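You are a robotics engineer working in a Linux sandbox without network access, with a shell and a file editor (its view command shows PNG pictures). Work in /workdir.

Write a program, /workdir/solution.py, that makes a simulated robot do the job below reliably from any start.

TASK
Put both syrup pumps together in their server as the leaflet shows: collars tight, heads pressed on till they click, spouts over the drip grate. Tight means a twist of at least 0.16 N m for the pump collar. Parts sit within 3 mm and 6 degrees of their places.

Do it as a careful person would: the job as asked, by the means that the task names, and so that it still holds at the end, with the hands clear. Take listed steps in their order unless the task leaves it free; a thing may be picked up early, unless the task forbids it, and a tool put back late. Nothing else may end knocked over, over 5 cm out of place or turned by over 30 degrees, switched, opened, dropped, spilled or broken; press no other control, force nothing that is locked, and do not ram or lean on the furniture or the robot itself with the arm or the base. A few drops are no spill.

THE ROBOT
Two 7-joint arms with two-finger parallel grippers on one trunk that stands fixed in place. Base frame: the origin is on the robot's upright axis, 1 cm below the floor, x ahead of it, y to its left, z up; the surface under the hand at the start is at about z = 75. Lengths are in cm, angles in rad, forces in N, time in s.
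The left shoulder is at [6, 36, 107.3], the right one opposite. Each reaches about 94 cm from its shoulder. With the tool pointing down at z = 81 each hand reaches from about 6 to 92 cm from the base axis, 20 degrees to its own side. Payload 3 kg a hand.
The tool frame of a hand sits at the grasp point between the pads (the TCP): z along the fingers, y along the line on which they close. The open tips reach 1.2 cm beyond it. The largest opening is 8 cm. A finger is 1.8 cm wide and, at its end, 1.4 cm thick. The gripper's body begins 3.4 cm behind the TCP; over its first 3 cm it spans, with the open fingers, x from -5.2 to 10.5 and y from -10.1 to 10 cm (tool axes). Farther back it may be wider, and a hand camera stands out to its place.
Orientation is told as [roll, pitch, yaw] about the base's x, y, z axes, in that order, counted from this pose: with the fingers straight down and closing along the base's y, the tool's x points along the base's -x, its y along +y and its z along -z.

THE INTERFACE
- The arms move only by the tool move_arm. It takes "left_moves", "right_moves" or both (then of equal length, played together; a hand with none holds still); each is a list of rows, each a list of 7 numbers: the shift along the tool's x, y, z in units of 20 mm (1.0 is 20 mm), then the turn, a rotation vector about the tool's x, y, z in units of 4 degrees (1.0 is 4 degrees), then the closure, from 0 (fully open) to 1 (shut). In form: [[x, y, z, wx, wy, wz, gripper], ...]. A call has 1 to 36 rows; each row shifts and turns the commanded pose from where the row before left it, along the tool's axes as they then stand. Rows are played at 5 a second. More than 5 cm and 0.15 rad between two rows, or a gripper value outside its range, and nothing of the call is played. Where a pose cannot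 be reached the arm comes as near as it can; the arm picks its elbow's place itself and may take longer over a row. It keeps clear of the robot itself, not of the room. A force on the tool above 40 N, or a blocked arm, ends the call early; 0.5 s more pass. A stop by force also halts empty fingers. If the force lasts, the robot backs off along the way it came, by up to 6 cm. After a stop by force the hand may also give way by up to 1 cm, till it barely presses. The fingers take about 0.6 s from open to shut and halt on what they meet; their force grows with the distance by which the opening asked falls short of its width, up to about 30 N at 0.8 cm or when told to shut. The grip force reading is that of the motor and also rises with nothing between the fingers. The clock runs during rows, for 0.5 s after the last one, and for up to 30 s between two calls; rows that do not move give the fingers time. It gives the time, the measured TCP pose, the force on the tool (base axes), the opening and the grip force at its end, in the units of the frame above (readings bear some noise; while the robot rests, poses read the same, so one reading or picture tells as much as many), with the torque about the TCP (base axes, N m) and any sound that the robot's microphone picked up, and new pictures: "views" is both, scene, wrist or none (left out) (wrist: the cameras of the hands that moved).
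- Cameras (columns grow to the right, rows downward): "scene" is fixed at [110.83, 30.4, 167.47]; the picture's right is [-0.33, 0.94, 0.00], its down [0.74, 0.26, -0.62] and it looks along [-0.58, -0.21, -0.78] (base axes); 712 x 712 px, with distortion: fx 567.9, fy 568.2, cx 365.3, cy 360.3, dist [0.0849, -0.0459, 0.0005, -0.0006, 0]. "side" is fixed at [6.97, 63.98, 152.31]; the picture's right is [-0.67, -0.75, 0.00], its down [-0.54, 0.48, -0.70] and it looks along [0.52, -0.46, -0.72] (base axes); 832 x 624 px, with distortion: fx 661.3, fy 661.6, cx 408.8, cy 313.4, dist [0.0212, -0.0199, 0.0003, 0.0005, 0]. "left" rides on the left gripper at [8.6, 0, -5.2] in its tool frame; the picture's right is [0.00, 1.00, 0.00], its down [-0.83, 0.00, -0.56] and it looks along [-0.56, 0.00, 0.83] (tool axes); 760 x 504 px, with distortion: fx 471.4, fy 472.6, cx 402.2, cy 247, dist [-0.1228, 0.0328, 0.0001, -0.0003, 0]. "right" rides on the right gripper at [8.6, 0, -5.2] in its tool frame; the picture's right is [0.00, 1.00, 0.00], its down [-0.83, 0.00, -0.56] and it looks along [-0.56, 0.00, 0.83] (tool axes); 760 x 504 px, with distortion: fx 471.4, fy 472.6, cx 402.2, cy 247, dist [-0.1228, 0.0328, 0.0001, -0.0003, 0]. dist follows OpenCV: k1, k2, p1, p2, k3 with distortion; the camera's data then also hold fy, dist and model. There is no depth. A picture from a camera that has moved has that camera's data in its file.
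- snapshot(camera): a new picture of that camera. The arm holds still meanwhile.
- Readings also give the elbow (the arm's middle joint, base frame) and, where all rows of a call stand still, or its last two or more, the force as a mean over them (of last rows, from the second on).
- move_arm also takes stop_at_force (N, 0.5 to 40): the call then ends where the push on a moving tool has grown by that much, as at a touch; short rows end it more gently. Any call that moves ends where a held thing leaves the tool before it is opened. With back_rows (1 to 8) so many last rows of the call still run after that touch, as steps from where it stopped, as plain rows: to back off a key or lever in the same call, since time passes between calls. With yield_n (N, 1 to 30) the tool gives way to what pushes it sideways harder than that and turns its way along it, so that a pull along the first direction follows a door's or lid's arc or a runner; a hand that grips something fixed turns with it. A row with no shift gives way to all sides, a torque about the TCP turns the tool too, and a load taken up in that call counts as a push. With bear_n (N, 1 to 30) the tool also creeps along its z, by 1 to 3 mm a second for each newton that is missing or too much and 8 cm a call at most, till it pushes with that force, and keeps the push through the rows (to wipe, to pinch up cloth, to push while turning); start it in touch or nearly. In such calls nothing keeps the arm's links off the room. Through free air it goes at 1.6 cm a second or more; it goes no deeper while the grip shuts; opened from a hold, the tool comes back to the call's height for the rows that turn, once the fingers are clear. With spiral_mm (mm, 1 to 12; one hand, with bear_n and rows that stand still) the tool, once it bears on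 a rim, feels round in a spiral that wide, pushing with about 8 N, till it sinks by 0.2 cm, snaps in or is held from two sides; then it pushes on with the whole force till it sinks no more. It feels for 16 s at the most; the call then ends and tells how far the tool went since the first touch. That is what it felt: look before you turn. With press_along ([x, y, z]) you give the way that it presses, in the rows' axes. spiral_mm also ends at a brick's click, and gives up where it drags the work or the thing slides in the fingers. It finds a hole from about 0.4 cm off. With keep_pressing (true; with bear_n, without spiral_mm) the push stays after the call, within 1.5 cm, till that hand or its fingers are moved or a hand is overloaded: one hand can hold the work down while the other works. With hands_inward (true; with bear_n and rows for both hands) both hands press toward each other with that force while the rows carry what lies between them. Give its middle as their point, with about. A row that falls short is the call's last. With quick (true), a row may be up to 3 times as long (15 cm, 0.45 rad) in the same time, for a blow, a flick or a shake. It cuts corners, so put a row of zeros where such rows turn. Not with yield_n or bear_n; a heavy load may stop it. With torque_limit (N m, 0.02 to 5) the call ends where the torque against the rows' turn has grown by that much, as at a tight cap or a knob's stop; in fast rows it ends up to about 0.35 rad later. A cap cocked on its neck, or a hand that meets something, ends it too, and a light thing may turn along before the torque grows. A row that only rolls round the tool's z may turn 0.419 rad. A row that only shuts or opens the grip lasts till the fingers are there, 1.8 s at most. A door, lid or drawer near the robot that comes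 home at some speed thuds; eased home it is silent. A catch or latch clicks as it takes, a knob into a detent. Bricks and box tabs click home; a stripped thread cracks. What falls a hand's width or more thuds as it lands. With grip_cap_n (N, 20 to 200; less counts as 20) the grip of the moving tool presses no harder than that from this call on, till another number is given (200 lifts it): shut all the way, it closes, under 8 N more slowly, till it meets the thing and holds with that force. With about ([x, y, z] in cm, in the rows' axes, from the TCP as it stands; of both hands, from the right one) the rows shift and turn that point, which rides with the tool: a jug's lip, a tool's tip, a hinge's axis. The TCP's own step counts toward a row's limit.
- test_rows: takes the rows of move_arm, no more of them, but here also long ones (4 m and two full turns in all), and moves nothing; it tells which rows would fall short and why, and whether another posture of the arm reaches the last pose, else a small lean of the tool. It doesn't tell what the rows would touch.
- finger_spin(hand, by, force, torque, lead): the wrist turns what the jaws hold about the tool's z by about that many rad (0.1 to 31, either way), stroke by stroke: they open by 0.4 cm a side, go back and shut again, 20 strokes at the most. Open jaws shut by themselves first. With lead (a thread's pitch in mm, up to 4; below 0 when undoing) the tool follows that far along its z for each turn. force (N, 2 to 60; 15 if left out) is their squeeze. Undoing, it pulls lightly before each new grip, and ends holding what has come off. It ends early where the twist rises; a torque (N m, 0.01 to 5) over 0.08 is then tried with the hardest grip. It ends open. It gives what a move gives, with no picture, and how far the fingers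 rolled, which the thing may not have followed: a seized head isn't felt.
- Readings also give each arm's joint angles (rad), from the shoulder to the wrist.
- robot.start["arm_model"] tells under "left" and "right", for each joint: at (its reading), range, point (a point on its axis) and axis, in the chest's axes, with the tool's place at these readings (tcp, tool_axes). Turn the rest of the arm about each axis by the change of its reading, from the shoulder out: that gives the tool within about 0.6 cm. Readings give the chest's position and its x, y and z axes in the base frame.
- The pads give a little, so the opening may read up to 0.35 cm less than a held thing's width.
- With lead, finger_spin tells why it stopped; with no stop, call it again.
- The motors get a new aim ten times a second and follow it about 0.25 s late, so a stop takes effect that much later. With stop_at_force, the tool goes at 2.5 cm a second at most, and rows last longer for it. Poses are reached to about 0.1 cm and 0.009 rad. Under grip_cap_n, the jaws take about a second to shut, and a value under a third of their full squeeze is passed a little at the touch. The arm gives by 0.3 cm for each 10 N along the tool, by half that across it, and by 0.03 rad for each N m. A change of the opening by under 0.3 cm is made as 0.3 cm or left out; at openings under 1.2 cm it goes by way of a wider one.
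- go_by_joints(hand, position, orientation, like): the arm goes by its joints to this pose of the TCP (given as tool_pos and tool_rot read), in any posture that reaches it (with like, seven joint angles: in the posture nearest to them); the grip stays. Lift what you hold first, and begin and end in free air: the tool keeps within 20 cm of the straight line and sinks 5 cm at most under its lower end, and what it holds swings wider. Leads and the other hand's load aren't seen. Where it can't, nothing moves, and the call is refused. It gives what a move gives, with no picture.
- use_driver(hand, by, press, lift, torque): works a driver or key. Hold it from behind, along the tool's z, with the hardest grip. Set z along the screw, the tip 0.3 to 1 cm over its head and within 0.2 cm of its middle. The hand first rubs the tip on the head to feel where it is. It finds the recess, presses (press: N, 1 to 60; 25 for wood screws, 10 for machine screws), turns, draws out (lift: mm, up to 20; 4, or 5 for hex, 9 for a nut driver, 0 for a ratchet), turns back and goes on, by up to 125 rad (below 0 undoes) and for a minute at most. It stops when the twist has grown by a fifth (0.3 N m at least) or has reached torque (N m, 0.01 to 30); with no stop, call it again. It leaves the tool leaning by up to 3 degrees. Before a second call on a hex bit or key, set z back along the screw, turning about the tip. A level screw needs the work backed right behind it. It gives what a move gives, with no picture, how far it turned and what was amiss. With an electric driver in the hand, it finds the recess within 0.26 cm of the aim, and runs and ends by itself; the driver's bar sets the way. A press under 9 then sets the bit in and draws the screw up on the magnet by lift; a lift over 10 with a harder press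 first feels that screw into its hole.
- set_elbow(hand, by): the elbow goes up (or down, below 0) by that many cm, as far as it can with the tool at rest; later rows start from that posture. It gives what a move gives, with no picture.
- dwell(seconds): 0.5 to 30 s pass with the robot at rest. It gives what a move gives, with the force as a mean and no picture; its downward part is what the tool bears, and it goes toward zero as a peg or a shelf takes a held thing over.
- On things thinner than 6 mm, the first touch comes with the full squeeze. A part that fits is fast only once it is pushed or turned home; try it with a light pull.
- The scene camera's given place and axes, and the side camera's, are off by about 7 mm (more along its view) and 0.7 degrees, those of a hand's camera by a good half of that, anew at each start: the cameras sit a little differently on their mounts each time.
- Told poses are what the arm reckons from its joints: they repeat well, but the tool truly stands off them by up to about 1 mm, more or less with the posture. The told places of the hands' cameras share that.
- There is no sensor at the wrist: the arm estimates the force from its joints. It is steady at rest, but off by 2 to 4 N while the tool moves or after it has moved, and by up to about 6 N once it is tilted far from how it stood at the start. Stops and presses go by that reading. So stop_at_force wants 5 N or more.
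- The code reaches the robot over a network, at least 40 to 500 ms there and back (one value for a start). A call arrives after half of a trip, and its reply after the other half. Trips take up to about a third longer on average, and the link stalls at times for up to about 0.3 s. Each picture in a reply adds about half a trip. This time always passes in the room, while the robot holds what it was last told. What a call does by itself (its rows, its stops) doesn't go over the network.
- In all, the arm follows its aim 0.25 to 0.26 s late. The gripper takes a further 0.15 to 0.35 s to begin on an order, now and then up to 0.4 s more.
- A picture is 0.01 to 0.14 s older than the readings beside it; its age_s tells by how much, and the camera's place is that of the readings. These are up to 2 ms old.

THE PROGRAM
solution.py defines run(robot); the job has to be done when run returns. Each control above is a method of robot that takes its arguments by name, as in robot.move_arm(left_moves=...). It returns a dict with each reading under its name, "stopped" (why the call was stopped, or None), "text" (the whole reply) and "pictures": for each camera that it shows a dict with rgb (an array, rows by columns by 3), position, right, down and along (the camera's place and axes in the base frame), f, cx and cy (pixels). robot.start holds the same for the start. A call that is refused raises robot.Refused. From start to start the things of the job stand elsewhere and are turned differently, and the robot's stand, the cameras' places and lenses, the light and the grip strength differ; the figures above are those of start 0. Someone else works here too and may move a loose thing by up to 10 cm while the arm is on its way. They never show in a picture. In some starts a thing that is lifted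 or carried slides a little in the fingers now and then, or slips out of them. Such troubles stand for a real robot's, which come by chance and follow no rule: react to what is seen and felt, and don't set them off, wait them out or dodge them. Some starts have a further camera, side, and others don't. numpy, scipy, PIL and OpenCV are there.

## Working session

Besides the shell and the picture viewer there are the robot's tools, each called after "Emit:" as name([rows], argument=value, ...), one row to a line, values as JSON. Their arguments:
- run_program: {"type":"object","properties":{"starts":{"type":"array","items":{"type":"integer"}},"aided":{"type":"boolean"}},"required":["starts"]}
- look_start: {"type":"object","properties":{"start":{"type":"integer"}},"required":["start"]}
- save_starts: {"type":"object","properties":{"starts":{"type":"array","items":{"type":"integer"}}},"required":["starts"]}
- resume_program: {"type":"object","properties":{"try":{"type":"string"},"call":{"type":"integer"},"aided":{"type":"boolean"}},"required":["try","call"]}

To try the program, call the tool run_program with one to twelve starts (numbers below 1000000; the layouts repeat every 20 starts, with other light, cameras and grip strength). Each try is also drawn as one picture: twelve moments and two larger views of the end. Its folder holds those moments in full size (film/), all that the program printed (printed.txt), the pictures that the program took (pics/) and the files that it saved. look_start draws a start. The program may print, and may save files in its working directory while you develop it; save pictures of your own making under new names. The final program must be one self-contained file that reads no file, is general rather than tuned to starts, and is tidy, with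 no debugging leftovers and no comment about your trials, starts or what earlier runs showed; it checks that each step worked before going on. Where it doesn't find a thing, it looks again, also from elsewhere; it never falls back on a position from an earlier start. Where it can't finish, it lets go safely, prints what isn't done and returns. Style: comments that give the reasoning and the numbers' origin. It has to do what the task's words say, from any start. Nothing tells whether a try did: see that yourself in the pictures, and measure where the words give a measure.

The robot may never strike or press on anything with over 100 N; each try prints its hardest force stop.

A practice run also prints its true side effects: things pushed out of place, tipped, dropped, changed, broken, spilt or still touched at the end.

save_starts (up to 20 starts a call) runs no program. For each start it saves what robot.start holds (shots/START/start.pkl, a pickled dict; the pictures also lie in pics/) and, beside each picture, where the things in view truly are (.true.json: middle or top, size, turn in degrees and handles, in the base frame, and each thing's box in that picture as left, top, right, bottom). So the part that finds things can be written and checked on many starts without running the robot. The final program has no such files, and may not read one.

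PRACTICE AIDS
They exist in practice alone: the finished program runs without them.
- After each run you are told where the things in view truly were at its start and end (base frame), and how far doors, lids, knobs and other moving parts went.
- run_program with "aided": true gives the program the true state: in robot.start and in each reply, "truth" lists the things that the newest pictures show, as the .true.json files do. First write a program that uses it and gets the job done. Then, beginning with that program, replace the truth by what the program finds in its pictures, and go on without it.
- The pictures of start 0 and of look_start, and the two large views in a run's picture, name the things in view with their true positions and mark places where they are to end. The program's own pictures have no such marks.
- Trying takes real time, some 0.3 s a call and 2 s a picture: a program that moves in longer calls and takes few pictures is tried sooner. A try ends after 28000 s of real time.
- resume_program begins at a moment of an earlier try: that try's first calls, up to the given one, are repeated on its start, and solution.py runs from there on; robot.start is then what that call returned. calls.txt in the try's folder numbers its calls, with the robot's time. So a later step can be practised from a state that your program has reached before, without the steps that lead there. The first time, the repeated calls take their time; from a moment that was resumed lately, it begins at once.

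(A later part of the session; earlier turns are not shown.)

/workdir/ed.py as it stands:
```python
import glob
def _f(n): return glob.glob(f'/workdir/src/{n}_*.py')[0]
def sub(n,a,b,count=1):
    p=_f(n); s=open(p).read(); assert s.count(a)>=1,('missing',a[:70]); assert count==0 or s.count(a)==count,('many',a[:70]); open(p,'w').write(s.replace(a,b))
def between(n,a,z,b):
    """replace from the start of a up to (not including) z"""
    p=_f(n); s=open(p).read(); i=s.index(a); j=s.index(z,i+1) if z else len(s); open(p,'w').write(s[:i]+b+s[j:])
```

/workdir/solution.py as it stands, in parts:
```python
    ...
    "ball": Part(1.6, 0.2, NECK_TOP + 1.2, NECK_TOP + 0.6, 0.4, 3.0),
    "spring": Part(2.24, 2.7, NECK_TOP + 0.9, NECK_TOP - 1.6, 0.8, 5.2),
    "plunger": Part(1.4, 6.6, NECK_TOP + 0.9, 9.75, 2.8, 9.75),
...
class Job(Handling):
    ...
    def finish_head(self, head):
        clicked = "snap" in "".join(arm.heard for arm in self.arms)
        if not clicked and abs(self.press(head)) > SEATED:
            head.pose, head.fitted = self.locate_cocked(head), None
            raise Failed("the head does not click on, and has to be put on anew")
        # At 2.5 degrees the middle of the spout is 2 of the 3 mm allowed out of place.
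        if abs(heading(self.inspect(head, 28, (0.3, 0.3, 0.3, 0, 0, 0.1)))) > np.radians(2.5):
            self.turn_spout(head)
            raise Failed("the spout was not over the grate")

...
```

```bash
cd /workdir && cat src/f_bench.py; sed -n 270,286p src/g_handling.py; df -h /workdir | tail -1
```

```text
# ------------------------------------------------------- getting about, looking

def looking(target, distance, yaw, lean, sight=Z):
    """The tool's pose that has the target this far from its camera, along this line of sight."""
    camera = tool_pose((0, 0, 0), yaw, lean) @ CAMERA
    return tool_pose(target - apply(camera, unit(sight) * distance)[0], yaw, lean)


def lean_of(poses):
    return np.arccos(np.clip(-poses[..., 2, 2], -1, 1))


# Camera place, yaw and lean for the left hand; the right hand mirrors them. Together they
# show every spot within reach from at least three sides.
SURVEY = (((58, 60, 116), -1.57, 0), ((56, 38, 122), -1.57, 0.6), ((56, 10, 122), -1.57, 0.6),
          ((30, 8, 118), -1.2, 0.45), ((28, 32, 118), -0.25, 0.15), ((55, 26, 118), 0, 0),
          ((48, 2, 116), 1.3, 0))
YAWS = np.arange(24) * np.pi / 12
# The share of its edges that a thing has to show to count as seen; the bare table gives 0.1.
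SEEN = 0.26


class Bench:
    """The robot at its table: moves one arm at a time and keeps the scene up to date."""

    def __init__(self, robot):
        readings = dict(robot.start)
        self.arms = [Arm(robot, hand, readings) for hand in ("left", "right")]
        self.scene = Scene()
        self.parked = set()
        self.doubted = set()  # things that were not seen where the scene has them
        self.cleared = set()  # and those that were then found just there
        self.slid = np.zeros(3)  # how far the robot has pushed the server in all

    def space(self, *ignored, ceiling=None):
        """The height map of all things but the ignored ones."""
        things = self.scene.without(*ignored, *self.scene.all("floor"))
        return HeightMap(things, self.scene.table, ceiling)

    @property
    def ceiling(self):
        """The height that the hands travel over: that of the tallest part, since any of them
        may have been moved, and a lost one may stand on the server. Until the large things are
        found it is that of the leaflet."""
        if "leaflet" in self.scene.missing() or not self.scene.all("server"):
            return self.scene.table + 27
        tops = [apply(thing.pose, thing.bounds)[:, 2].max()
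                for thing in self.scene.all("server", *PARTS)]
        return max(tops + [self.scene.table + SERVER_TOP + part.bounds[1, 2]
                           for part in self.doubted if part.kind in PARTS])

    def route(self, arm, start, end):
        """Points on a short way over the bare table, away from its edge and from narrow gaps."""
        cells = lattice(np.arange(0.0, 110), np.arange(-85.0, 85))
        heights = (self.space().height(cells, 2.4) - self.scene.table).clip(0)
        # What each cm of the way costs: 1 in the open, from 36 to 74 cm off the shoulder.
        toll = (1 + 10 * (heights > 0) + ndimage.uniform_filter(heights, 21) / 2
                + (13 - self.scene.inside_border(cells)).clip(0)
                + (abs(norm(cells - arm.chain.shoulder[:2]) - 55) - 19).clip(0))
        to_go = np.where(norm(cells - end) < 1, 0, np.inf)
        for _ in range(200):
            for shape, length in ((cv2.MORPH_CROSS, 1), (cv2.MORPH_RECT, 2 ** 0.5)):
                onward = cv2.erode(to_go, cv2.getStructuringElement(shape, (3, 3)))
                to_go = np.minimum(to_go, onward + length * toll)
        points = [np.rint(start)]
        while norm(points[-1] - end) >= 1:
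            steps = norm(cells - points[-1])
            near = (steps > 0) & (steps < 1.5)
            points.append(cells[near][((to_go[near] - to_go[steps == 0]) / steps[near]).argmin()])
        return ndimage.uniform_filter1d([start] * 2 + points + [end] * 3, 5, 0, mode="nearest")

    def low_way(self, arm, goal):
        """The poses that carry the held part to the goal, or None. They keep it low, since a part
        that falls far, or on an edge, can roll off the table or out of reach."""
        ends = np.array([arm.pose, goal])
        route = self.route(arm, *apply(ends, arm.load.core)[:, 0, :2])
        first, last = arm.chain.polar(ends)
        count = 2 + int(max(len(route) / 1.5, norm((last - first)[3:]) / 0.11))  # about 9 cm/s
        gone = np.linspace(0, len(route), count)
        route = ndimage.zoom(route, (count / len(route), 1), order=1, mode="nearest")
        # What stands round the hand has just been seen. The farther it goes, the more room it
        # leaves for things that were moved meanwhile, up to the 10 cm that the task names.
        strays = (gone / 3).clip(0, 10)[:, None, None] * circle(8)[:, None, None]
        work = HeightMap(self.scene.all("server", *PARTS), self.scene.table)
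        # A part may have tilted in the fingers by 0.25 rad.
        space, margin = self.space(ceiling=self.scene.table), 0.8 + round(arm.load.radius / 4, 1)
        for power in (1, 2, 0.5):  # far out, the hand has to keep its lean for longer
            shares = (gone[:, None] / gone[-1]) ** power
            poses = arm.chain.from_polar(first + shares * (last - first))
            poses[:, :2, 3] += route - apply(poses, arm.load.core)[:, 0, :2]
            heights, hand = poses[:, 2, 3], apply(poses, hand_skin(1.8))
            heights += np.max([space.lift_needed(arm.body(poses), margin),
                               space.lift_needed(hand, 2), *work.lift_needed(hand + strays, 2)], 0)
            heights += space.lift_needed(arm.chain.forearm(arm.chain.solve(poses)[0]), 3).clip(0)
            heights[:] = ndimage.maximum_filter1d(heights, 3).clip(arm.pose[2, 3] - gone)
            heights[:] = ndimage.grey_closing(heights, 9)
            joints, slack = arm.chain.solve(poses)
            if (slack.min() > -0.03 and abs(np.diff(joints, axis=0)).max() < 1
                    and space.is_clear(arm.chain.forearm(joints), 1.4)):
                return [*poses, goal]
        return None

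    def cross(self, arm, goal):
        """Goes to the goal, and feels its way once it is within 8 mm of anything."""
        space = self.space()
        lift = max(space.lift_needed(arm.body(goal), 0.8), 0)
        try:
            if arm.load and not self.doubted and (way := self.low_way(arm, raised(goal, lift))):
                arm.glide(way)
            else:
                arm.travel(raised(goal, lift), self.space(ceiling=self.ceiling))
        except Stuck:  # it may still get away lower down, over just what stands there
            arm.travel(raised(goal, lift), space)
        if lift:
            arm.descend(goal)

    def park(self, arm):
        if arm not in self.parked:
            self.cross(arm, tool_pose((22, 72 * arm.side, 112), 0.4 * arm.side))
            self.parked.add(arm)

    def travel(self, arm, goal):
        for other in self.arms:
            if other is not arm:
                self.park(other)
        self.parked.discard(arm)
        self.cross(arm, goal)

    def rate(self, arm, poses, opening, space, hanging=FINGER_TIP):
        """How much room joints, hand and fingers have in each pose, from 0 to 3; -inf where the
        hand, with something `hanging` that far below it, can't come down to it from above."""
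        above = poses.copy()
        above[:, 2, 3] = np.maximum(poses[:, 2, 3], self.ceiling + hanging + 5)
        joints, slack = arm.chain.solve(poses)
        for higher in (above, (poses + above) / 2):  # up there no last corrections need room
            slack = np.minimum(slack, arm.chain.solve(higher)[1] + 0.05)
        openings, index = np.unique(opening * np.ones(len(poses)), return_inverse=True)
        jaws = np.array([finger_skin(gap) for gap in openings])
        scores, reached = np.full(len(poses), -np.inf), np.flatnonzero(slack > 0.06)
        for first in range(0, len(reached), 50):  # few at a time, to spare memory
            some = reached[first:first + 50]
            hand = np.minimum(space.clearance(apply(poses[some], hand_skin(0.9)), 0.6),
                              space.clearance(arm.chain.forearm(joints[some]), 0.6))
            tips = space.clearance(apply(poses[some], jaws[index[some]]), 0.1)
            room = np.minimum([slack[some] / 0.4, hand / 1.4, tips / 0.8], 1).sum(0)
            scores[some] = np.where((hand >= 0.4) & (tips >= 0), room, -np.inf)
        for pose in arm.hindered:
            scores -= 2 * (norm((poses - pose)[:, :2, 3]) + 5 * angle_between(pose, poses) < 0.9)
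        return scores

    def look(self, arm):
        """Takes a picture and makes sure that nothing in it has left its place. With a part in the
        hand only the server is worth going to look for."""
        view = arm.view()
        gone = set(self.scene.vanished(view)) - self.cleared
        self.doubt(*gone & {self.scene.server} if arm.load else gone)
        return view

    def doubt(self, *things):
        if things:
            self.doubted |= {self.scene.server if thing.fitted else thing for thing in things}
            raise Failed(f"the {things[0].kind} is not seen where it was")

    def face(self, arms, thing, distance, used_eyes=()):
        """Gives a camera a free view of the thing from a new side; returns its arm."""
        target = thing.middle
        # A held part hides the picture's middle, but not its upper left.
        sight = np.array([-0.55, -0.2, 1]) if any(arm.load for arm in arms) else Z
        poses = np.array([looking(target, distance + extra, yaw, lean, sight) for extra in (0, 8)
                          for lean in (0, 0.3, 0.6, -0.3) for yaw in YAWS])
        eyes = (poses @ CAMERA)[:, :3, 3]
        points = apply(thing.pose, Search.template(Thing(thing.kind, UPRIGHT))[0][:20])
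        sights = (points - eyes[:, None]).reshape(-1, 3)
        depth = cast(self.scene.without(*self.scene.with_contents(thing)),
                     np.repeat(eyes, len(points), 0), unit(sights))[0]
        merit = (4 * (depth > norm(sights)).reshape(len(eyes), -1).mean(1)
                 - 0.5 * lean_of(poses) - 0.02 * norm(eyes - target))
        for eye in used_eyes:
            merit += 3 * np.minimum(norm(unit(eyes - target) - unit(eye - target)), 0.75)
        space, options = self.space(ceiling=self.ceiling), []
        for arm in arms:
            joints, slack = arm.chain.solve(poses)
            usable = (slack > 0.1) & (space.lift_needed(arm.body(poses), 2.4) <= 0)
            usable &= space.lift_needed(arm.chain.forearm(joints), 2.4) <= 0
            if arm.load:  # should it slip, it is to land on the table
                usable &= self.scene.inside_border(poses[:, :3, 3]) > 3
            way = abs(joints - arm.reading("joint angles")).max(1)
            scores = merit + 3 * np.minimum(slack, 0.3) - 0.2 * way
            options += [(scores[k], arm, poses[k]) for k in np.flatnonzero(usable)]
        if not options:
            raise Failed(f"no camera can be brought to the {thing.kind}")
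        _, arm, pose = max(options, key=lambda option: option[0])
        self.travel(arm, pose)
        return arm

    def look_around(self, arms, thing, distance, count):
        views = []
        for _ in range(count):
            arms = [self.face(arms, thing, distance, [view.eye for view in views])]
            views.append(arms[0].view())
        return views

    def survey(self, offset=0):
        """Pictures of the whole table, from places moved by the offset."""
        views = []
        for arm in self.arms:
            for eye, yaw, lean in SURVEY:
                eye = (eye + offset * np.array([1, -1, -0.5])) * (1, arm.side, 1)
                self.travel(arm, looking(eye, 0, (yaw + offset / 20) * arm.side, lean))
                views.append(arm.view())
        return views

    def find_everything(self):
        """Looks for what is missing from other places; if that fails too, it begins afresh."""
        afresh, further = self.scene.calibrate, self.scene.find_missing
        for offset, read in (0, afresh), (4, further), (-4, afresh), (2, partial(further, bar=0.5)):
            read(views := self.survey(offset))
            if set(self.scene.missing()) <= set(SOFT):
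                break
        if missing := [kind for kind in self.scene.missing() if kind in ("server", *PARTS)]:
            raise Lost(f"nowhere to be seen: {', '.join(missing)}")
        self.tune_cameras(views)

    def tune_cameras(self, views):
        """All of a mount's error shows only between views of one thing from opposite sides and
        from near and far, which the survey may lack."""
        for arm, distance in itertools.product(reversed(self.arms), (24, 38)):
            try:
                views += self.look_around([arm], self.scene.server, distance, 3)
            except Failed as failure:
                print(f"{arm.hand} camera: {failure}")
        for reach in (0.8, 0.4):
            self.scene.fit(self.scene.all(*SHARP_EDGED), views, reach, calibrate=True)


            if part in self.cleared and arm.spans(0):
                self.scene.mistaken.append(Thing(part.kind, part.pose))
            self.doubt(part)
        self.scene.things.remove(part)
        # The jaws have drawn it to their middle.
        arm.load = Thing(part.kind, shift(y=-Thing(part.kind, hold).core[1]) @ hold)

    def overreach(self, points):
        """For each arm, how far the points lie beyond what it reaches with ease."""
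        return np.maximum([norm((points - arm.chain.shoulder)[:, :2]) - 74 for arm in self.arms], 0)

    def free_spots(self, kind):
        """Poses on the bare table, away from other things: at four spots that both arms reach,
        and at the two roomiest that either does."""
        spots = lattice(np.arange(30.0, 80, 4), np.arange(-40.0, 44, 4), [self.scene.table])
        spots = spots.reshape(-1, 3)
        edges = np.vstack([apply(thing.pose, skin(thing.solids, 2))[:, :2]
/dev/vda        252G   17G   65G  21% /
```

```bash
cd /workdir && grep -n -B8 -A25 "spout was not" runs/025_start8/log.txt | cut -c1-190; ls dev; cat build.py; cat dev/x30.py
```

```text
219-[683 p109]   . r  stop7 z 19.65 off [0.06 0.03 0.89] F [-1.2  0.6  1.2] gap 3.36  STOP 11/12 
220-[684 p109]   . r  stop7 z 19.65 off [0.06 0.02 0.89] F [-0.3  0.3  2.3] gap 3.36  STOP 4 /5 
221-[685 p109]   . r  bear29 z 19.04 off [ 0.12  0.12 -0.61] F [-5.8 -1.4 29. ] gap 3.36 snap  
222-[686 p109]   . r  bear4 z 19.06 off [ 0.07  0.07 -0.59] F [0.3 2.2 3.8] gap 3.36   
223-[694 p111] server [0.01 0.01 0.02] a-0.5 t0/0 [0.06 0.05 0.02] a0.2 t0/0 0.67
224-[694 p111] inspect head [-0.11 -0.24 -0.11] [0.  0.  0.1] [-0.04  0.04 -0.04] a0.1 t2/0 [16.82 20.12]
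225-[697 p111]   . r  stop7 z 18.78 off [ 0.03  0.   -0.  ] F [ 0.5 -0.4 -0.4] gap 4.64   
226-[698 p111]   . r  grip200 z 18.83 off [ 0.03 -0.01  0.05] F [ 0.3 -0.3 -1. ] gap 3.4   
227:[700 p111] ! head: the spout was not over the grate
228-[707 p113] server [ 0.01 -0.01  0.02] a-0.5 t0/0 [ 0.07 -0.01  0.02] a-0.5 t0/0 0.69
229-[707 p113] inspect head [ 0.02  0.02 -0.04] [ 0.  0. -0.] [-0.05  0.01 -0.06] a-0.6 t1/0 [17.02 20.02]
230-[707 p113] ===== head (5.6, 3.7) 1391.2
231-[707 p113] pick head left [53.44 29.   73.08] lean 0.2 
232-[720 p115]   . l  stop7 z 1.95 off [-0.04 -0.02 -0.  ] F [0.1 0.9 0.9] gap 4.72   
233-[721 p115]   . l  grip200 z 1.96 off [-0.04  0.    0.01] F [0.3 0.6 0.8] gap 3.32   
234-[721 p115] picked head [-0.08  0.01  0.01] a0.4 t1/0 33.6
235-[727 p116] server [-0.06  0.07  0.01] a-0.5 t0/0 [0.02 0.   0.03] a0.3 t0/0 0.59
236-[727 p116] load head None [-0.03  0.02  0.01] a0.4 t0/0 -> [-0.03  0.02 -0.05] a-0.0 t0/0
237-[730 p117] server [-0.08  0.02  0.  ] a-0.5 t0/0 [-0.01 -0.04  0.03] a0.3 t0/0 0.6
238-[730 p117] load head None [-0.01 -0.06 -0.14] a-0.5 t0/0 -> [ 0.01 -0.06 -0.16] a-0.6 t0/0
239-[732 p117]   . l  stop7 z 19.96 off [ 0.02 -0.06  0.98] F [ 0.7 -0.3 -0.2] gap 3.32  STOP 10/12 
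240-[733 p117]   . l  stop7 z 19.86 off [ 0.   -0.03  0.88] F [ 0.4  1.4 -0.8] gap 3.32  STOP 4 /5 
241-[734 p117]   . l  bear29 z 19.23 off [ 0.12 -0.13 -0.63] F [-5.2  5.5 29.9] gap 3.32 snap  
242-[735 p117]   . l  bear4 z 19.24 off [ 0.06 -0.07 -0.62] F [0.9 1.4 3.6] gap 3.32   
243-[743 p119] server [0.04 0.08 0.02] a-0.6 t0/0 [-0.   -0.06  0.03] a-0.5 t0/0 0.64
244-[743 p119] inspect head [-0.   -0.04  0.11] [ 0.  0. -0.] [-0.02 -0.02 -0.02] a-0.7 t1/0 [17.12 20.02]
245-[743 p119] ! Both pumps are put together.
base.py
debug.py
e1.py
e2.py
e3.py
e4.py
e5.py
e6.py
e7.py
e8.py
gather.py
x1.py
x10.py
x11.py
x12.py
x2.py
x3.py
x30.py
x4.py
x5.py
x6.py
x7.py
x8.py
x9.py
import glob,sys
# build.py final | build.py [until=kind] [resume=statefile] [extra=file]
s=''.join(open(f).read() for f in sorted(glob.glob('/workdir/src/*.py')))
if 'final' not in sys.argv:
    o=dict(a.split('=') for a in sys.argv[1:])
    s+=f"\nUNTIL={o.get('until')!r}\nRESUME={open(o['resume'],'rb').read() if 'resume' in o else None!r}\n"+open('/workdir/dev/debug.py').read()+(open(o['extra']).read() if 'extra' in o else '')
open('/workdir/solution.py','w').write(s); compile(s,'s','exec')

_seen={}
_lower=Job.lower
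def _drop(arm,goal):
    k=arm.load.kind; _seen[k]=_seen.get(k,0)+1
    if _seen[k]==1:
        log('DROP',k); g=1-(arm.gap+1)/8
        arm.robot.move_arm(**{arm.hand+'_moves':[[0]*6+[g]]*3}); arm.robot.move_arm(**{arm.hand+'_moves':[[0,0,-1,0,0,0,g],[0]*6+[1],[0]*6+[1]]}); DBG['calls']+=2
    _lower(arm,goal)
Job.lower=staticmethod(_drop)
```

```bash
cd /workdir && cat > e100.py <<'E'
from ed import *
sub('h','''        # At 2.5 degrees the middle of the spout is 2 of the 3 mm allowed out of place.
''','''        # At 2 degrees the middle of the spout is half of the 3 mm allowed out of place.
''')
sub('h','np.radians(2.5)','np.radians(2)')
sub('g','NECK_TOP - 1.6, 0.8, 5.2)','NECK_TOP - 1.6, 1.1, 5.2)')
E
python3 e100.py && diff -r src src_bak9; python3 build.py && wc -l solution.py
```

```text
diff -r src/g_handling.py src_bak9/g_handling.py
21c21
<     "spring": Part(2.24, 2.7, NECK_TOP + 0.9, NECK_TOP - 1.6, 1.1, 5.2),
---
>     "spring": Part(2.24, 2.7, NECK_TOP + 0.9, NECK_TOP - 1.6, 0.8, 5.2),
diff -r src/h_job.py src_bak9/h_job.py
269,270c269,270
<         # At 2 degrees the middle of the spout is half of the 3 mm allowed out of place.
<         if abs(heading(self.inspect(head, 28, (0.3, 0.3, 0.3, 0, 0, 0.1)))) > np.radians(2):
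---
>         # At 2.5 degrees the middle of the spout is 2 of the 3 mm allowed out of place.
>         if abs(heading(self.inspect(head, 28, (0.3, 0.3, 0.3, 0, 0, 0.1)))) > np.radians(2.5):
2548 solution.py
```

Emit:
run_program(starts=[160,161,162,163,164,165,166,167,168,171], aided=true)

```text
start 160: the program ran to its end; ended at 1255 s after 709 calls; force stops 0; side effects: none; picture: runs/060_start160/film.png
truly, at the start (base frame, cm): syrup server middle [59.6, 9.2, 79.9], turned -168.0 degrees; drip grate middle [38.2, 4.5, 75.2], turned -94.0 degrees; pump barrel middle [67.1, 34.1, 80.1], turned -98.0 degrees; valve ball middle [63.7, -32.4, 75.1], turned 148.0 degrees; pump spring middle [40.9, -26.5, 76.5], turned 114.0 degrees; pump plunger middle [69.9, -5.6, 78.7], turned -154.0 degrees; pump barrel middle [60.7, 49.0, 80.1], turned -14.0 degrees; valve ball middle [74.5, -28.7, 75.1], turned -138.0 degrees; pump spring middle [37.4, -17.0, 76.5], turned 60.0 degrees; pump plunger middle [60.4, -19.9, 79.5], turned -174.0 degrees; pump collar middle [51.8, 27.7, 75.4], turned -71.0 degrees; pump head middle [41.1, 29.0, 75.6], turned 32.0 degrees; pump collar middle [48.9, 41.5, 75.4], turned -90.0 degrees; pump head middle [45.3, 49.5, 75.6], turned -105.0 degrees; drying board middle [55.2, -13.5, 75.3], turned -84.0 degrees; syrup pump leaflet middle [88.7, -10.6, 87.5], turned -93.0 degrees
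truly, at the end (base frame, cm): syrup server middle [59.6, 9.2, 79.9], turned -168.0 degrees; drip grate middle [58.4, 15.0, 76.1], turned 12.0 degrees; pump barrel middle [65.9, 6.8, 81.9], turned -79.0 degrees; valve ball middle [65.9, 6.8, 78.1], turned 157.0 degrees; pump spring middle [54.8, 4.5, 81.7], turned 109.0 degrees; pump plunger middle [65.9, 6.8, 88.4], turned -156.0 degrees; pump barrel middle [54.9, 4.5, 81.9], turned 11.0 degrees; valve ball middle [54.9, 4.5, 78.1], turned -136.0 degrees; pump spring middle [65.8, 6.7, 81.7], turned 56.0 degrees; pump plunger middle [54.9, 4.4, 88.4], turned -176.0 degrees; pump collar middle [65.9, 6.8, 87.0], turned -75.0 degrees; pump head middle [54.1, 8.5, 92.9], turned -169.0 degrees; pump collar middle [54.9, 4.5, 87.0], turned -94.0 degrees; pump head middle [65.1, 10.8, 92.9], turned -168.0 degrees; breakfast box right front ear middle [43.3, -66.7, 74.4], turned to -0.0 degrees (shut 90.0, open 0.0); breakfast box right side middle [43.4, -78.5, 74.4], turned to 0.0 degrees (shut 90.0, open 0.0)
truly, parts that move: breakfast box right front ear turns from 90 (shut) to 0 (open) degrees: -0 at the start, -0 to -0 on the way, -0 at the end; breakfast box right side turns from 90 (shut) to 0 (open) degrees: 0 at the start, 0 to 0 on the way, 0 at the end; breakfast box inner wall turns from 90 (shut) to 0 (open) degrees: 0 at the start, 0 to 0 on the way, 0 at the end; breakfast box wall top turns from 90 (shut) to 0 (open) degrees: -0 at the start, -0 to -0 on the way, -0 at the end
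[705 p109] Both pumps are put together.

start 161: the program ran to its end; ended at 1533 s after 747 calls; force stops 0; side effects: none; picture: runs/060_start161/film.png
truly, at the start (base frame, cm): syrup server middle [53.6, 6.7, 79.3], turned 93.0 degrees; drip grate middle [35.1, 8.1, 74.6], turned 70.0 degrees; pump barrel middle [34.1, 46.4, 79.5], turned 24.0 degrees; valve ball middle [31.4, -5.4, 74.5], turned 52.0 degrees; pump spring middle [62.5, -17.8, 76.0], turned -129.0 degrees; pump plunger middle [53.1, -33.5, 78.1], turned 148.0 degrees; pump barrel middle [48.2, 49.2, 79.5], turned -179.0 degrees; valve ball middle [35.2, -11.2, 74.5], turned 72.0 degrees; pump spring middle [61.7, -13.0, 76.0], turned -155.0 degrees; pump plunger middle [55.8, -27.7, 78.1], turned -22.0 degrees; pump collar middle [50.8, 28.1, 74.8], turned -139.0 degrees; pump head middle [28.2, 28.1, 75.1], turned 3.0 degrees; pump collar middle [38.9, 34.1, 74.8], turned -116.0 degrees; pump head middle [67.7, 47.5, 75.1], turned -26.0 degrees; drying board middle [48.2, -15.8, 74.7], turned -91.0 degrees; syrup pump leaflet middle [79.2, -14.6, 87.0], turned -84.0 degrees
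truly, at the end (base frame, cm): syrup server middle [53.6, 6.7, 79.3], turned 93.0 degrees; drip grate middle [59.5, 7.1, 75.5], turned 94.0 degrees; pump barrel middle [49.6, 12.1, 81.3], turned 2.0 degrees; valve ball middle [49.6, 12.1, 77.6], turned 66.0 degrees; pump spring middle [50.2, 0.8, 81.2], turned -126.0 degrees; pump plunger middle [49.6, 12.1, 87.8], turned 149.0 degrees; pump barrel middle [50.2, 0.9, 81.3], turned -178.0 degrees; valve ball middle [50.2, 0.9, 77.6], turned 79.0 degrees; pump spring middle [49.5, 12.1, 81.2], turned 118.0 degrees; pump plunger middle [50.2, 0.9, 87.8], turned -18.0 degrees; pump collar middle [50.2, 0.9, 86.5], turned -167.0 degrees; pump head middle [53.7, 12.4, 92.4], turned 94.0 degrees; pump collar middle [49.6, 12.1, 86.5], turned -113.0 degrees; pump head middle [54.4, 1.1, 92.3], turned 93.0 degrees; breakfast box right side middle [33.2, -75.9, 73.9], turned to 0.0 degrees (shut 90.0, open 0.0); breakfast box right front ear middle [33.4, -64.2, 73.9], turned to -0.0 degrees (shut 90.0, open 0.0)
truly, parts that move: breakfast box right side turns from 90 (shut) to 0 (open) degrees: 0 at the start, 0 to 0 on the way, 0 at the end; breakfast box right front ear turns from 90 (shut) to 0 (open) degrees: -0 at the start, -0 to -0 on the way, -0 at the end; breakfast box left front ear turns from 90 (shut) to 0 (open) degrees: -0 at the start, -0 to -0 on the way, -0 at the end; breakfast box inner wall turns from 90 (shut) to 0 (open) degrees: 0 at the start, 0 to 0 on the way, 0 at the end; breakfast box wall top turns from 90 (shut) to 0 (open) degrees: -0 at the start, -0 to -0 on the way, -0 at the end
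[212 p47] barrel: the barrel did not go in
[743 p116] Both pumps are put together.

start 162: the program ran to its end; ended at 1451 s after 827 calls; force stops 0; side effects: none; picture: runs/060_start162/film.png
truly, at the start (base frame, cm): syrup server middle [49.6, 10.2, 79.8], turned 94.0 degrees; drip grate middle [28.2, 21.3, 75.1], turned -72.0 degrees; pump barrel middle [57.4, 31.2, 80.0], turned 84.0 degrees; valve ball middle [25.4, 5.7, 75.0], turned -14.0 degrees; pump spring middle [34.6, -10.1, 76.4], turned 36.0 degrees; pump plunger middle [30.7, -0.5, 78.6], turned -21.0 degrees; pump barrel middle [42.0, 48.4, 80.0], turned 134.0 degrees; valve ball middle [29.6, -21.1, 75.0], turned 7.0 degrees; pump spring middle [37.3, -15.6, 75.3], turned -74.0 degrees; pump plunger middle [33.1, 7.2, 78.6], turned -106.0 degrees; pump collar middle [43.6, 29.7, 75.3], turned 152.0 degrees; pump head middle [29.1, 35.8, 75.6], turned 89.0 degrees; pump collar middle [72.1, 45.7, 75.3], turned -28.0 degrees; pump head middle [26.1, 55.9, 75.6], turned 167.0 degrees; syrup pump leaflet middle [75.5, -15.8, 87.5], turned -88.0 degrees; drying board middle [51.1, -17.1, 75.2], turned -75.0 degrees
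truly, at the end (base frame, cm): syrup server middle [49.6, 10.2, 79.8], turned 94.0 degrees; drip grate middle [55.4, 10.6, 76.0], turned -86.0 degrees; pump barrel middle [46.3, 4.4, 81.8], turned 93.0 degrees; valve ball middle [45.6, 15.5, 78.0], turned -5.0 degrees; pump spring middle [46.3, 4.3, 81.6], turned 42.0 degrees; pump plunger middle [45.5, 15.6, 88.3], turned -18.0 degrees; pump barrel middle [45.5, 15.6, 81.8], turned 93.0 degrees; valve ball middle [46.2, 4.4, 78.0], turned 16.0 degrees; pump spring middle [45.6, 15.5, 81.7], turned -87.0 degrees; pump plunger middle [46.2, 4.4, 88.3], turned -103.0 degrees; pump collar middle [45.5, 15.6, 86.9], turned 125.0 degrees; pump head middle [49.7, 15.8, 92.8], turned 93.0 degrees; pump collar middle [46.3, 4.4, 86.9], turned -26.0 degrees; pump head middle [50.4, 4.7, 92.9], turned 94.0 degrees; breakfast box right side middle [30.9, -75.3, 74.3], turned to 0.0 degrees (shut 90.0, open 0.0); breakfast box right front ear middle [30.9, -63.6, 74.3], turned to -0.0 degrees (shut 90.0, open 0.0)
truly, parts that move: breakfast box left front ear turns from 90 (shut) to 0 (open) degrees: -0 at the start, -0 to -0 on the way, -0 at the end; breakfast box right side turns from 90 (shut) to 0 (open) degrees: 0 at the start, 0 to 0 on the way, 0 at the end; breakfast box right back ear turns from 90 (shut) to 0 (open) degrees: 0 at the start, 0 to 0 on the way, 0 at the end; breakfast box inner wall turns from 90 (shut) to 0 (open) degrees: 0 at the start, 0 to 0 on the way, 0 at the end; breakfast box right front ear turns from 90 (shut) to 0 (open) degrees: -0 at the start, -0 to -0 on the way, -0 at the end; breakfast box wall top turns from 90 (shut) to 0 (open) degrees: -0 at the start, -0 to -0 on the way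, -0 at the end
[114 p30] grate: the grate was put down to be taken anew
[119 p31] grate: the barrel is not seen where it was
[144 p36] grate: the grate is no longer between the fingers
[394 p81] spring: the plunger is not seen where it was
[774 p121] head: the head is no longer between the fingers
[823 p132] Both pumps are put together.

start 163: the program ran to its end; ended at 1521 s after 747 calls; force stops 0; side effects: none; picture: runs/060_start163/film.png
truly, at the start (base frame, cm): syrup server middle [65.1, -4.3, 80.2], turned -99.0 degrees; drip grate middle [45.2, -11.0, 75.5], turned -73.0 degrees; pump barrel middle [73.5, 18.0, 80.4], turned -141.0 degrees; valve ball middle [63.7, -50.3, 75.4], turned -4.0 degrees; pump spring middle [75.2, -41.2, 76.8], turned 130.0 degrees; pump plunger middle [47.0, -25.4, 79.0], turned -152.0 degrees; pump barrel middle [85.5, 32.9, 80.4], turned 165.0 degrees; valve ball middle [53.6, -47.9, 75.4], turned -160.0 degrees; pump spring middle [70.4, -34.7, 77.6], turned -107.0 degrees; pump plunger middle [58.5, -38.3, 79.8], turned -110.0 degrees; pump collar middle [58.4, 31.5, 75.7], turned -157.0 degrees; pump head middle [56.6, 16.3, 75.9], turned 139.0 degrees; pump collar middle [46.3, 10.7, 75.7], turned -38.0 degrees; pump head middle [45.8, 37.7, 75.9], turned 113.0 degrees; drying board middle [61.2, -33.3, 75.6], turned -100.0 degrees; applesauce cup middle [51.1, -62.7, 76.3], turned -92.0 degrees
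truly, at the end (base frame, cm): syrup server middle [65.1, -4.3, 80.2], turned -99.0 degrees; drip grate middle [59.3, -3.4, 76.4], turned 81.0 degrees; pump barrel middle [69.6, 0.6, 82.2], turned -100.0 degrees; valve ball middle [69.7, 0.7, 78.4], turned 17.0 degrees; pump spring middle [69.6, 0.7, 82.0], turned 135.0 degrees; pump plunger middle [67.9, -10.4, 88.7], turned -148.0 degrees; pump barrel middle [68.0, -10.4, 82.2], turned 170.0 degrees; valve ball middle [67.9, -10.4, 78.4], turned -145.0 degrees; pump spring middle [67.9, -10.5, 82.0], turned -106.0 degrees; pump plunger middle [69.6, 0.6, 88.7], turned -88.0 degrees; pump collar middle [68.0, -10.4, 87.3], turned -153.0 degrees; pump head middle [65.5, 1.2, 93.2], turned -99.0 degrees; pump collar middle [69.6, 0.6, 87.3], turned -31.0 degrees; pump head middle [63.8, -9.7, 93.2], turned -100.0 degrees
[388 p78] collar: the collar is not seen where it was
[743 p113] Both pumps are put together.

start 164: the program ran to its end; ended at 1151 s after 657 calls; force stops 0; side effects: none; picture: runs/060_start164/film.png
truly, at the start (base frame, cm): syrup server middle [59.4, 17.3, 79.9], turned -89.0 degrees; drip grate middle [38.7, 14.3, 75.2], turned -88.0 degrees; pump barrel middle [77.1, 32.0, 80.1], turned 112.0 degrees; valve ball middle [49.9, -23.0, 75.1], turned -10.0 degrees; pump spring middle [40.5, -7.3, 76.5], turned 67.0 degrees; pump plunger middle [68.7, -10.3, 79.5], turned -34.0 degrees; pump barrel middle [74.5, 47.6, 80.1], turned 125.0 degrees; valve ball middle [38.3, -18.4, 75.1], turned -167.0 degrees; pump spring middle [61.3, 1.4, 76.5], turned -58.0 degrees; pump plunger middle [67.6, -15.1, 79.5], turned 174.0 degrees; pump collar middle [49.2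, 34.4, 75.4], turned 53.0 degrees; pump head middle [39.5, 38.2, 75.6], turned -13.0 degrees; pump collar middle [64.1, 42.1, 75.4], turned 1.0 degrees; pump head middle [49.3, 51.9, 75.6], turned 76.0 degrees; drying board middle [65.9, -12.4, 75.3], turned -99.0 degrees
truly, at the end (base frame, cm): syrup server middle [59.4, 17.3, 79.9], turned -89.0 degrees; drip grate middle [53.6, 17.2, 76.1], turned -89.0 degrees; pump barrel middle [62.9, 23.0, 81.9], turned 91.0 degrees; valve ball middle [62.9, 23.0, 78.1], turned -1.0 degrees; pump spring middle [62.8, 22.9, 81.7], turned 96.0 degrees; pump plunger middle [63.0, 23.0, 88.4], turned -32.0 degrees; pump barrel middle [63.3, 11.8, 81.9], turned 90.0 degrees; valve ball middle [63.3, 11.8, 78.1], turned -159.0 degrees; pump spring middle [63.4, 11.8, 81.7], turned -57.0 degrees; pump plunger middle [63.3, 11.8, 88.4], turned -155.0 degrees; pump collar middle [63.3, 11.8, 87.0], turned 53.0 degrees; pump head middle [59.1, 11.7, 92.9], turned -89.0 degrees; pump collar middle [62.9, 23.0, 87.0], turned 1.0 degrees; pump head middle [58.8, 22.9, 92.9], turned -90.0 degrees; breakfast box right side middle [42.8, -72.7, 74.4], turned to 0.0 degrees (shut 90.0, open 0.0); breakfast box right front ear middle [42.9, -61.0, 74.4], turned to -0.0 degrees (shut 90.0, open 0.0)
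truly, parts that move: breakfast box inner wall turns from 90 (shut) to 0 (open) degrees: 0 at the start, 0 to 0 on the way, 0 at the end; breakfast box wall top turns from 90 (shut) to 0 (open) degrees: -0 at the start, -0 to -0 on the way, -0 at the end; breakfast box front wall turns from 90 (shut) to 0 (open) degrees: -0 at the start, -0 to -0 on the way, -0 at the end; breakfast box right front ear turns from 90 (shut) to 0 (open) degrees: -0 at the start, -0 to -0 on the way, -0 at the end; breakfast box left front ear turns from 90 (shut) to 0 (open) degrees: -0 at the start, -0 to -0 on the way, -0 at the end; breakfast box right side turns from 90 (shut) to 0 (open) degrees: 0 at the start, 0 to 0 on the way, 0 at the end
[653 p108] Both pumps are put together.

start 165: the program ran to its end; ended at 1235 s after 684 calls; force stops 0; side effects: none; picture: runs/060_start165/film.png
truly, at the start (base frame, cm): syrup server middle [61.3, -1.3, 78.7], turned 101.0 degrees; drip grate middle [41.3, 1.0, 74.0], turned -101.0 degrees; pump barrel middle [60.2, 24.7, 78.9], turned 124.0 degrees; valve ball middle [44.3, -22.4, 73.9], turned 102.0 degrees; pump spring middle [72.9, -42.4, 75.3], turned 176.0 degrees; pump plunger middle [49.7, -43.5, 74.1], turned -172.0 degrees; pump barrel middle [61.8, 38.6, 78.9], turned -40.0 degrees; valve ball middle [43.8, -27.3, 73.9], turned -14.0 degrees; pump spring middle [77.3, -12.4, 75.3], turned 61.0 degrees; pump plunger middle [78.7, -5.3, 77.5], turned -179.0 degrees; pump collar middle [73.7, 39.7, 74.2], turned -9.0 degrees; pump head middle [42.9, 22.3, 74.4], turned 115.0 degrees; pump collar middle [49.8, 39.8, 74.2], turned 71.0 degrees; pump head middle [40.6, 40.2, 74.4], turned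 151.0 degrees; drying board middle [62.8, -27.1, 74.1], turned -89.0 degrees
truly, at the end (base frame, cm): syrup server middle [61.3, -1.3, 78.7], turned 101.0 degrees; drip grate middle [67.1, -0.1, 74.9], turned -79.0 degrees; pump barrel middle [58.8, -7.6, 80.7], turned 100.0 degrees; valve ball middle [58.7, -7.6, 76.9], turned 110.0 degrees; pump spring middle [58.8, -7.6, 80.5], turned 172.0 degrees; pump plunger middle [56.5, 3.5, 87.2], turned -83.0 degrees; pump barrel middle [56.6, 3.4, 80.7], turned -80.0 degrees; valve ball middle [56.6, 3.4, 76.9], turned -35.0 degrees; pump spring middle [56.5, 3.5, 80.5], turned 58.0 degrees; pump plunger middle [58.8, -7.6, 87.2], turned 175.0 degrees; pump collar middle [58.8, -7.6, 85.8], turned -13.0 degrees; pump head middle [62.9, -6.8, 91.6], turned 101.0 degrees; pump collar middle [56.6, 3.4, 85.8], turned 81.0 degrees; pump head middle [60.6, 4.3, 91.6], turned 102.0 degrees
truly, parts that move: breakfast box right front ear turns from 90 (shut) to 0 (open) degrees: -0 at the start, -0 to -0 on the way, -0 at the end
[680 p108] Both pumps are put together.

start 166: the program ran to its end; ended at 1556 s after 861 calls; force stops 0; side effects: none; picture: runs/060_start166/film.png
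truly, at the start (base frame, cm): syrup server middle [49.1, 16.6, 79.6], turned -91.0 degrees; drip grate middle [29.7, 7.6, 74.9], turned -66.0 degrees; pump barrel middle [46.4, 37.4, 79.8], turned 70.0 degrees; valve ball middle [52.7, -0.6, 74.8], turned 15.0 degrees; pump spring middle [65.5, -8.6, 76.2], turned 30.0 degrees; pump plunger middle [63.4, 12.3, 78.4], turned -21.0 degrees; pump barrel middle [61.3, 51.4, 79.8], turned -137.0 degrees; valve ball middle [28.0, -12.3, 74.8], turned 16.0 degrees; pump spring middle [50.4, -13.6, 77.0], turned 129.0 degrees; pump plunger middle [44.3, -2.7, 78.4], turned 90.0 degrees; pump collar middle [30.1, 47.7, 75.1], turned -135.0 degrees; pump head middle [31.7, 28.5, 75.4], turned -146.0 degrees; pump collar middle [71.5, 36.6, 75.1], turned 29.0 degrees; pump head middle [45.4, 51.9, 75.4], turned -35.0 degrees; syrup pump leaflet middle [80.0, -0.3, 87.3], turned -94.0 degrees; drying board middle [46.9, -17.8, 75.0], turned -97.0 degrees
truly, at the end (base frame, cm): syrup server middle [47.8, 16.6, 79.6], turned -91.0 degrees; drip grate middle [41.8, 16.8, 75.8], turned -91.0 degrees; pump barrel middle [51.4, 11.0, 81.6], turned -2.0 degrees; valve ball middle [51.4, 11.0, 77.8], turned 18.0 degrees; pump spring middle [51.5, 22.2, 81.4], turned 30.0 degrees; pump plunger middle [51.4, 11.0, 88.1], turned -22.0 degrees; pump barrel middle [51.5, 22.2, 81.6], turned 179.0 degrees; valve ball middle [51.5, 22.2, 77.8], turned 25.0 degrees; pump spring middle [51.4, 11.0, 81.4], turned 130.0 degrees; pump plunger middle [51.5, 22.1, 88.1], turned 46.0 degrees; pump collar middle [51.4, 11.0, 86.7], turned 167.0 degrees; pump head middle [47.2, 11.0, 92.6], turned -91.0 degrees; pump collar middle [51.5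, 22.2, 86.7], turned 27.0 degrees; pump head middle [47.3, 22.2, 92.6], turned -91.0 degrees; breakfast box right side middle [32.5, -74.1, 74.1], turned to 0.0 degrees (shut 90.0, open 0.0); breakfast box right front ear middle [32.6, -62.3, 74.1], turned to -0.0 degrees (shut 90.0, open 0.0)
truly, parts that move: breakfast box inner wall turns from 90 (shut) to 0 (open) degrees: 0 at the start, 0 to 0 on the way, 0 at the end; breakfast box left front ear turns from 90 (shut) to 0 (open) degrees: -0 at the start, -0 to -0 on the way, -0 at the end; breakfast box right side turns from 90 (shut) to 0 (open) degrees: 0 at the start, 0 to 0 on the way, 0 at the end; breakfast box right front ear turns from 90 (shut) to 0 (open) degrees: -0 at the start, -0 to -0 on the way, -0 at the end; breakfast box front wall turns from 90 (shut) to 0 (open) degrees: -0 at the start, -0 to -0 on the way, -0 at the end; breakfast box wall top turns from 90 (shut) to 0 (open) degrees: -0 at the start, -0 to -0 on the way, -0 at the end
[188 p45] barrel: the barrel is no longer between the fingers
[297 p66] spring: the spring is no longer between the fingers
[559 p100] collar: the collar is no longer between the fingers
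[589 p107] collar: the server was pushed, so that the collar can be taken
[610 p111] collar: the collar was pushed, so that the collar can be taken
[625 p113] collar: the right hand met something on its way down
[637 p115] collar: the right hand met something on its way down
[659 p118] collar: the collar was put down to be taken anew
[681 p121] collar: the collar was put down to be taken anew
[856 p144] Both pumps are put together.

start 167: the program ran to its end; ended at 1379 s after 704 calls; force stops 0; side effects: none; picture: runs/060_start167/film.png
truly, at the start (base frame, cm): syrup server middle [54.1, 4.2, 79.9], turned -92.0 degrees; drip grate middle [35.4, 0.0, 75.2], turned -96.0 degrees; pump barrel middle [69.9, 23.5, 80.1], turned 108.0 degrees; valve ball middle [50.7, -35.2, 75.1], turned 172.0 degrees; pump spring middle [44.2, -11.5, 76.5], turned -167.0 degrees; pump plunger middle [58.4, -24.7, 79.5], turned 88.0 degrees; pump barrel middle [72.8, 38.2, 80.1], turned 152.0 degrees; valve ball middle [52.3, -39.1, 75.1], turned -140.0 degrees; pump spring middle [63.6, -36.2, 75.4], turned -158.0 degrees; pump plunger middle [35.1, -30.9, 78.7], turned -130.0 degrees; pump collar middle [72.1, -0.9, 75.4], turned -170.0 degrees; pump head middle [46.5, 32.3, 75.7], turned 157.0 degrees; pump collar middle [56.8, 23.9, 75.4], turned -17.0 degrees; pump head middle [36.4, 33.6, 75.7], turned 14.0 degrees; syrup pump leaflet middle [85.7, -25.5, 87.6], turned -93.0 degrees; drying board middle [54.3, -24.3, 75.3], turned -97.0 degrees
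truly, at the end (base frame, cm): syrup server middle [54.1, 4.2, 79.9], turned -92.0 degrees; drip grate middle [48.3, 4.3, 76.1], turned -92.0 degrees; pump barrel middle [57.6, -1.5, 81.9], turned 87.0 degrees; valve ball middle [57.6, -1.6, 78.1], turned 178.0 degrees; pump spring middle [57.9, 9.7, 81.7], turned -169.0 degrees; pump plunger middle [58.0, 9.7, 88.4], turned 85.0 degrees; pump barrel middle [58.0, 9.7, 81.9], turned 177.0 degrees; valve ball middle [58.0, 9.7, 78.1], turned -135.0 degrees; pump spring middle [57.6, -1.4, 81.7], turned -71.0 degrees; pump plunger middle [57.6, -1.5, 88.4], turned -133.0 degrees; pump collar middle [57.6, -1.5, 87.0], turned -172.0 degrees; pump head middle [53.8, 9.8, 92.9], turned -92.0 degrees; pump collar middle [58.0, 9.7, 87.0], turned -19.0 degrees; pump head middle [53.4, -1.3, 92.9], turned -93.0 degrees; breakfast box right front ear middle [37.2, -72.4, 74.4], turned to -0.0 degrees (shut 90.0, open 0.0); breakfast box right side middle [36.8, -84.1, 74.4], turned to 0.0 degrees (shut 90.0, open 0.0)
truly, parts that move: breakfast box right front ear turns from 90 (shut) to 0 (open) degrees: -0 at the start, -0 to -0 on the way, -0 at the end; breakfast box right side turns from 90 (shut) to 0 (open) degrees: 0 at the start, 0 to 0 on the way, 0 at the end; breakfast box inner wall turns from 90 (shut) to 0 (open) degrees: 0 at the start, 0 to 0 on the way, 0 at the end
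[700 p108] Both pumps are put together.

start 168: the program ran to its end; ended at 1295 s after 715 calls; force stops 0; side effects: none; picture: runs/060_start168/film.png
truly, at the start (base frame, cm): syrup server middle [57.0, -6.7, 79.5], turned -83.0 degrees; drip grate middle [38.3, -4.9, 74.8], turned -98.0 degrees; pump barrel middle [71.7, 14.2, 79.7], turned 175.0 degrees; valve ball middle [66.3, -26.0, 75.5], turned -103.0 degrees; pump spring middle [75.8, -35.1, 76.1], turned 175.0 degrees; pump plunger middle [44.2, -18.3, 78.3], turned 104.0 degrees; pump barrel middle [69.0, 28.1, 79.7], turned -89.0 degrees; valve ball middle [45.7, -43.0, 74.7], turned 112.0 degrees; pump spring middle [75.9, -4.4, 76.1], turned 38.0 degrees; pump plunger middle [73.1, -10.0, 78.3], turned -160.0 degrees; pump collar middle [48.3, 17.3, 75.0], turned -175.0 degrees; pump head middle [38.4, 13.0, 75.2], turned -100.0 degrees; pump collar middle [30.5, 27.0, 75.0], turned 69.0 degrees; pump head middle [51.1, 32.5, 75.2], turned -147.0 degrees; drying board middle [59.2, -33.5, 74.9], turned -78.0 degrees; syrup pump leaflet middle [90.2, -27.9, 87.1], turned -78.0 degrees
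truly, at the end (base frame, cm): syrup server middle [57.0, -6.7, 79.5], turned -84.0 degrees; drip grate middle [51.3, -7.4, 75.7], turned -84.0 degrees; pump barrel middle [61.4, -11.8, 81.5], turned -175.0 degrees; valve ball middle [61.4, -11.8, 77.7], turned -90.0 degrees; pump spring middle [60.1, -0.7, 81.3], turned -179.0 degrees; pump plunger middle [60.1, -0.7, 88.0], turned 107.0 degrees; pump barrel middle [60.1, -0.7, 81.5], turned -84.0 degrees; valve ball middle [60.1, -0.6, 77.7], turned 94.0 degrees; pump spring middle [61.3, -11.8, 81.3], turned 44.0 degrees; pump plunger middle [61.3, -11.8, 88.0], turned -156.0 degrees; pump collar middle [60.1, -0.7, 86.6], turned -169.0 degrees; pump head middle [55.9, -1.2, 92.5], turned -84.0 degrees; pump collar middle [61.4, -11.8, 86.6], turned 74.0 degrees; pump head middle [57.2, -12.3, 92.5], turned -83.0 degrees
[94 p28] grate: the collar is not seen where it was
[262 p61] spring: the plunger is not seen where it was
[711 p119] Both pumps are put together.

start 171: the program ran to its end; ended at 1485 s after 879 calls; force stops 0; side effects: none; picture: runs/060_start171/film.png
truly, at the start (base frame, cm): syrup server middle [80.5, 25.4, 80.3], turned -65.0 degrees; drip grate middle [52.4, 12.5, 75.6], turned -98.0 degrees; pump barrel middle [55.2, 56.5, 80.5], turned 11.0 degrees; valve ball middle [56.7, -12.0, 75.5], turned -101.0 degrees; pump spring middle [61.6, -23.6, 75.8], turned 180.0 degrees; pump plunger middle [52.5, -22.9, 79.1], turned 126.0 degrees; pump barrel middle [69.4, 50.7, 80.5], turned -174.0 degrees; valve ball middle [46.4, -18.3, 75.5], turned 108.0 degrees; pump spring middle [71.4, -7.2, 77.8], turned -13.0 degrees; pump plunger middle [52.9,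 -3.4, 79.1], turned 66.0 degrees; pump collar middle [69.2, 6.7, 75.8], turned 9.0 degrees; pump head middle [53.7, 30.7, 76.1], turned 83.0 degrees; pump collar middle [89.1, 46.3, 75.8], turned -93.0 degrees; pump head middle [58.9, 39.2, 76.1], turned 59.0 degrees
truly, at the end (base frame, cm): syrup server middle [80.4, 25.4, 80.3], turned -65.0 degrees; drip grate middle [75.1, 22.8, 76.5], turned -64.0 degrees; pump barrel middle [86.2, 22.0, 82.3], turned 114.0 degrees; valve ball middle [86.2, 22.0, 78.5], turned 121.0 degrees; pump spring middle [86.3, 22.0, 82.2], turned 170.0 degrees; pump plunger middle [86.2, 21.9, 88.8], turned 14.0 degrees; pump barrel middle [81.4, 32.1, 82.3], turned -155.0 degrees; valve ball middle [81.4, 32.0, 78.5], turned 112.0 degrees; pump spring middle [81.3, 32.0, 82.2], turned 22.0 degrees; pump plunger middle [81.4, 32.1, 88.8], turned 61.0 degrees; pump collar middle [81.4, 32.1, 87.5], turned 3.0 degrees; pump head middle [77.7, 30.3, 93.3], turned -64.0 degrees; pump collar middle [86.2, 22.0, 87.5], turned -114.0 degrees; pump head middle [82.4, 20.2, 93.3], turned -66.0 degrees; breakfast box right side middle [46.8, -74.9, 74.9], turned to 0.0 degrees (shut 90.0, open 0.0)
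truly, parts that move: breakfast box right side turns from 90 (shut) to 0 (open) degrees: 0 at the start, 0 to 0 on the way, 0 at the end; breakfast box inner wall turns from 90 (shut) to 0 (open) degrees: 0 at the start, 0 to 0 on the way, 0 at the end
[260 p58] spring: the spring is no longer between the fingers
[313 p68] spring: the spring is no longer between the fingers
[875 p121] Both pumps are put together.
```

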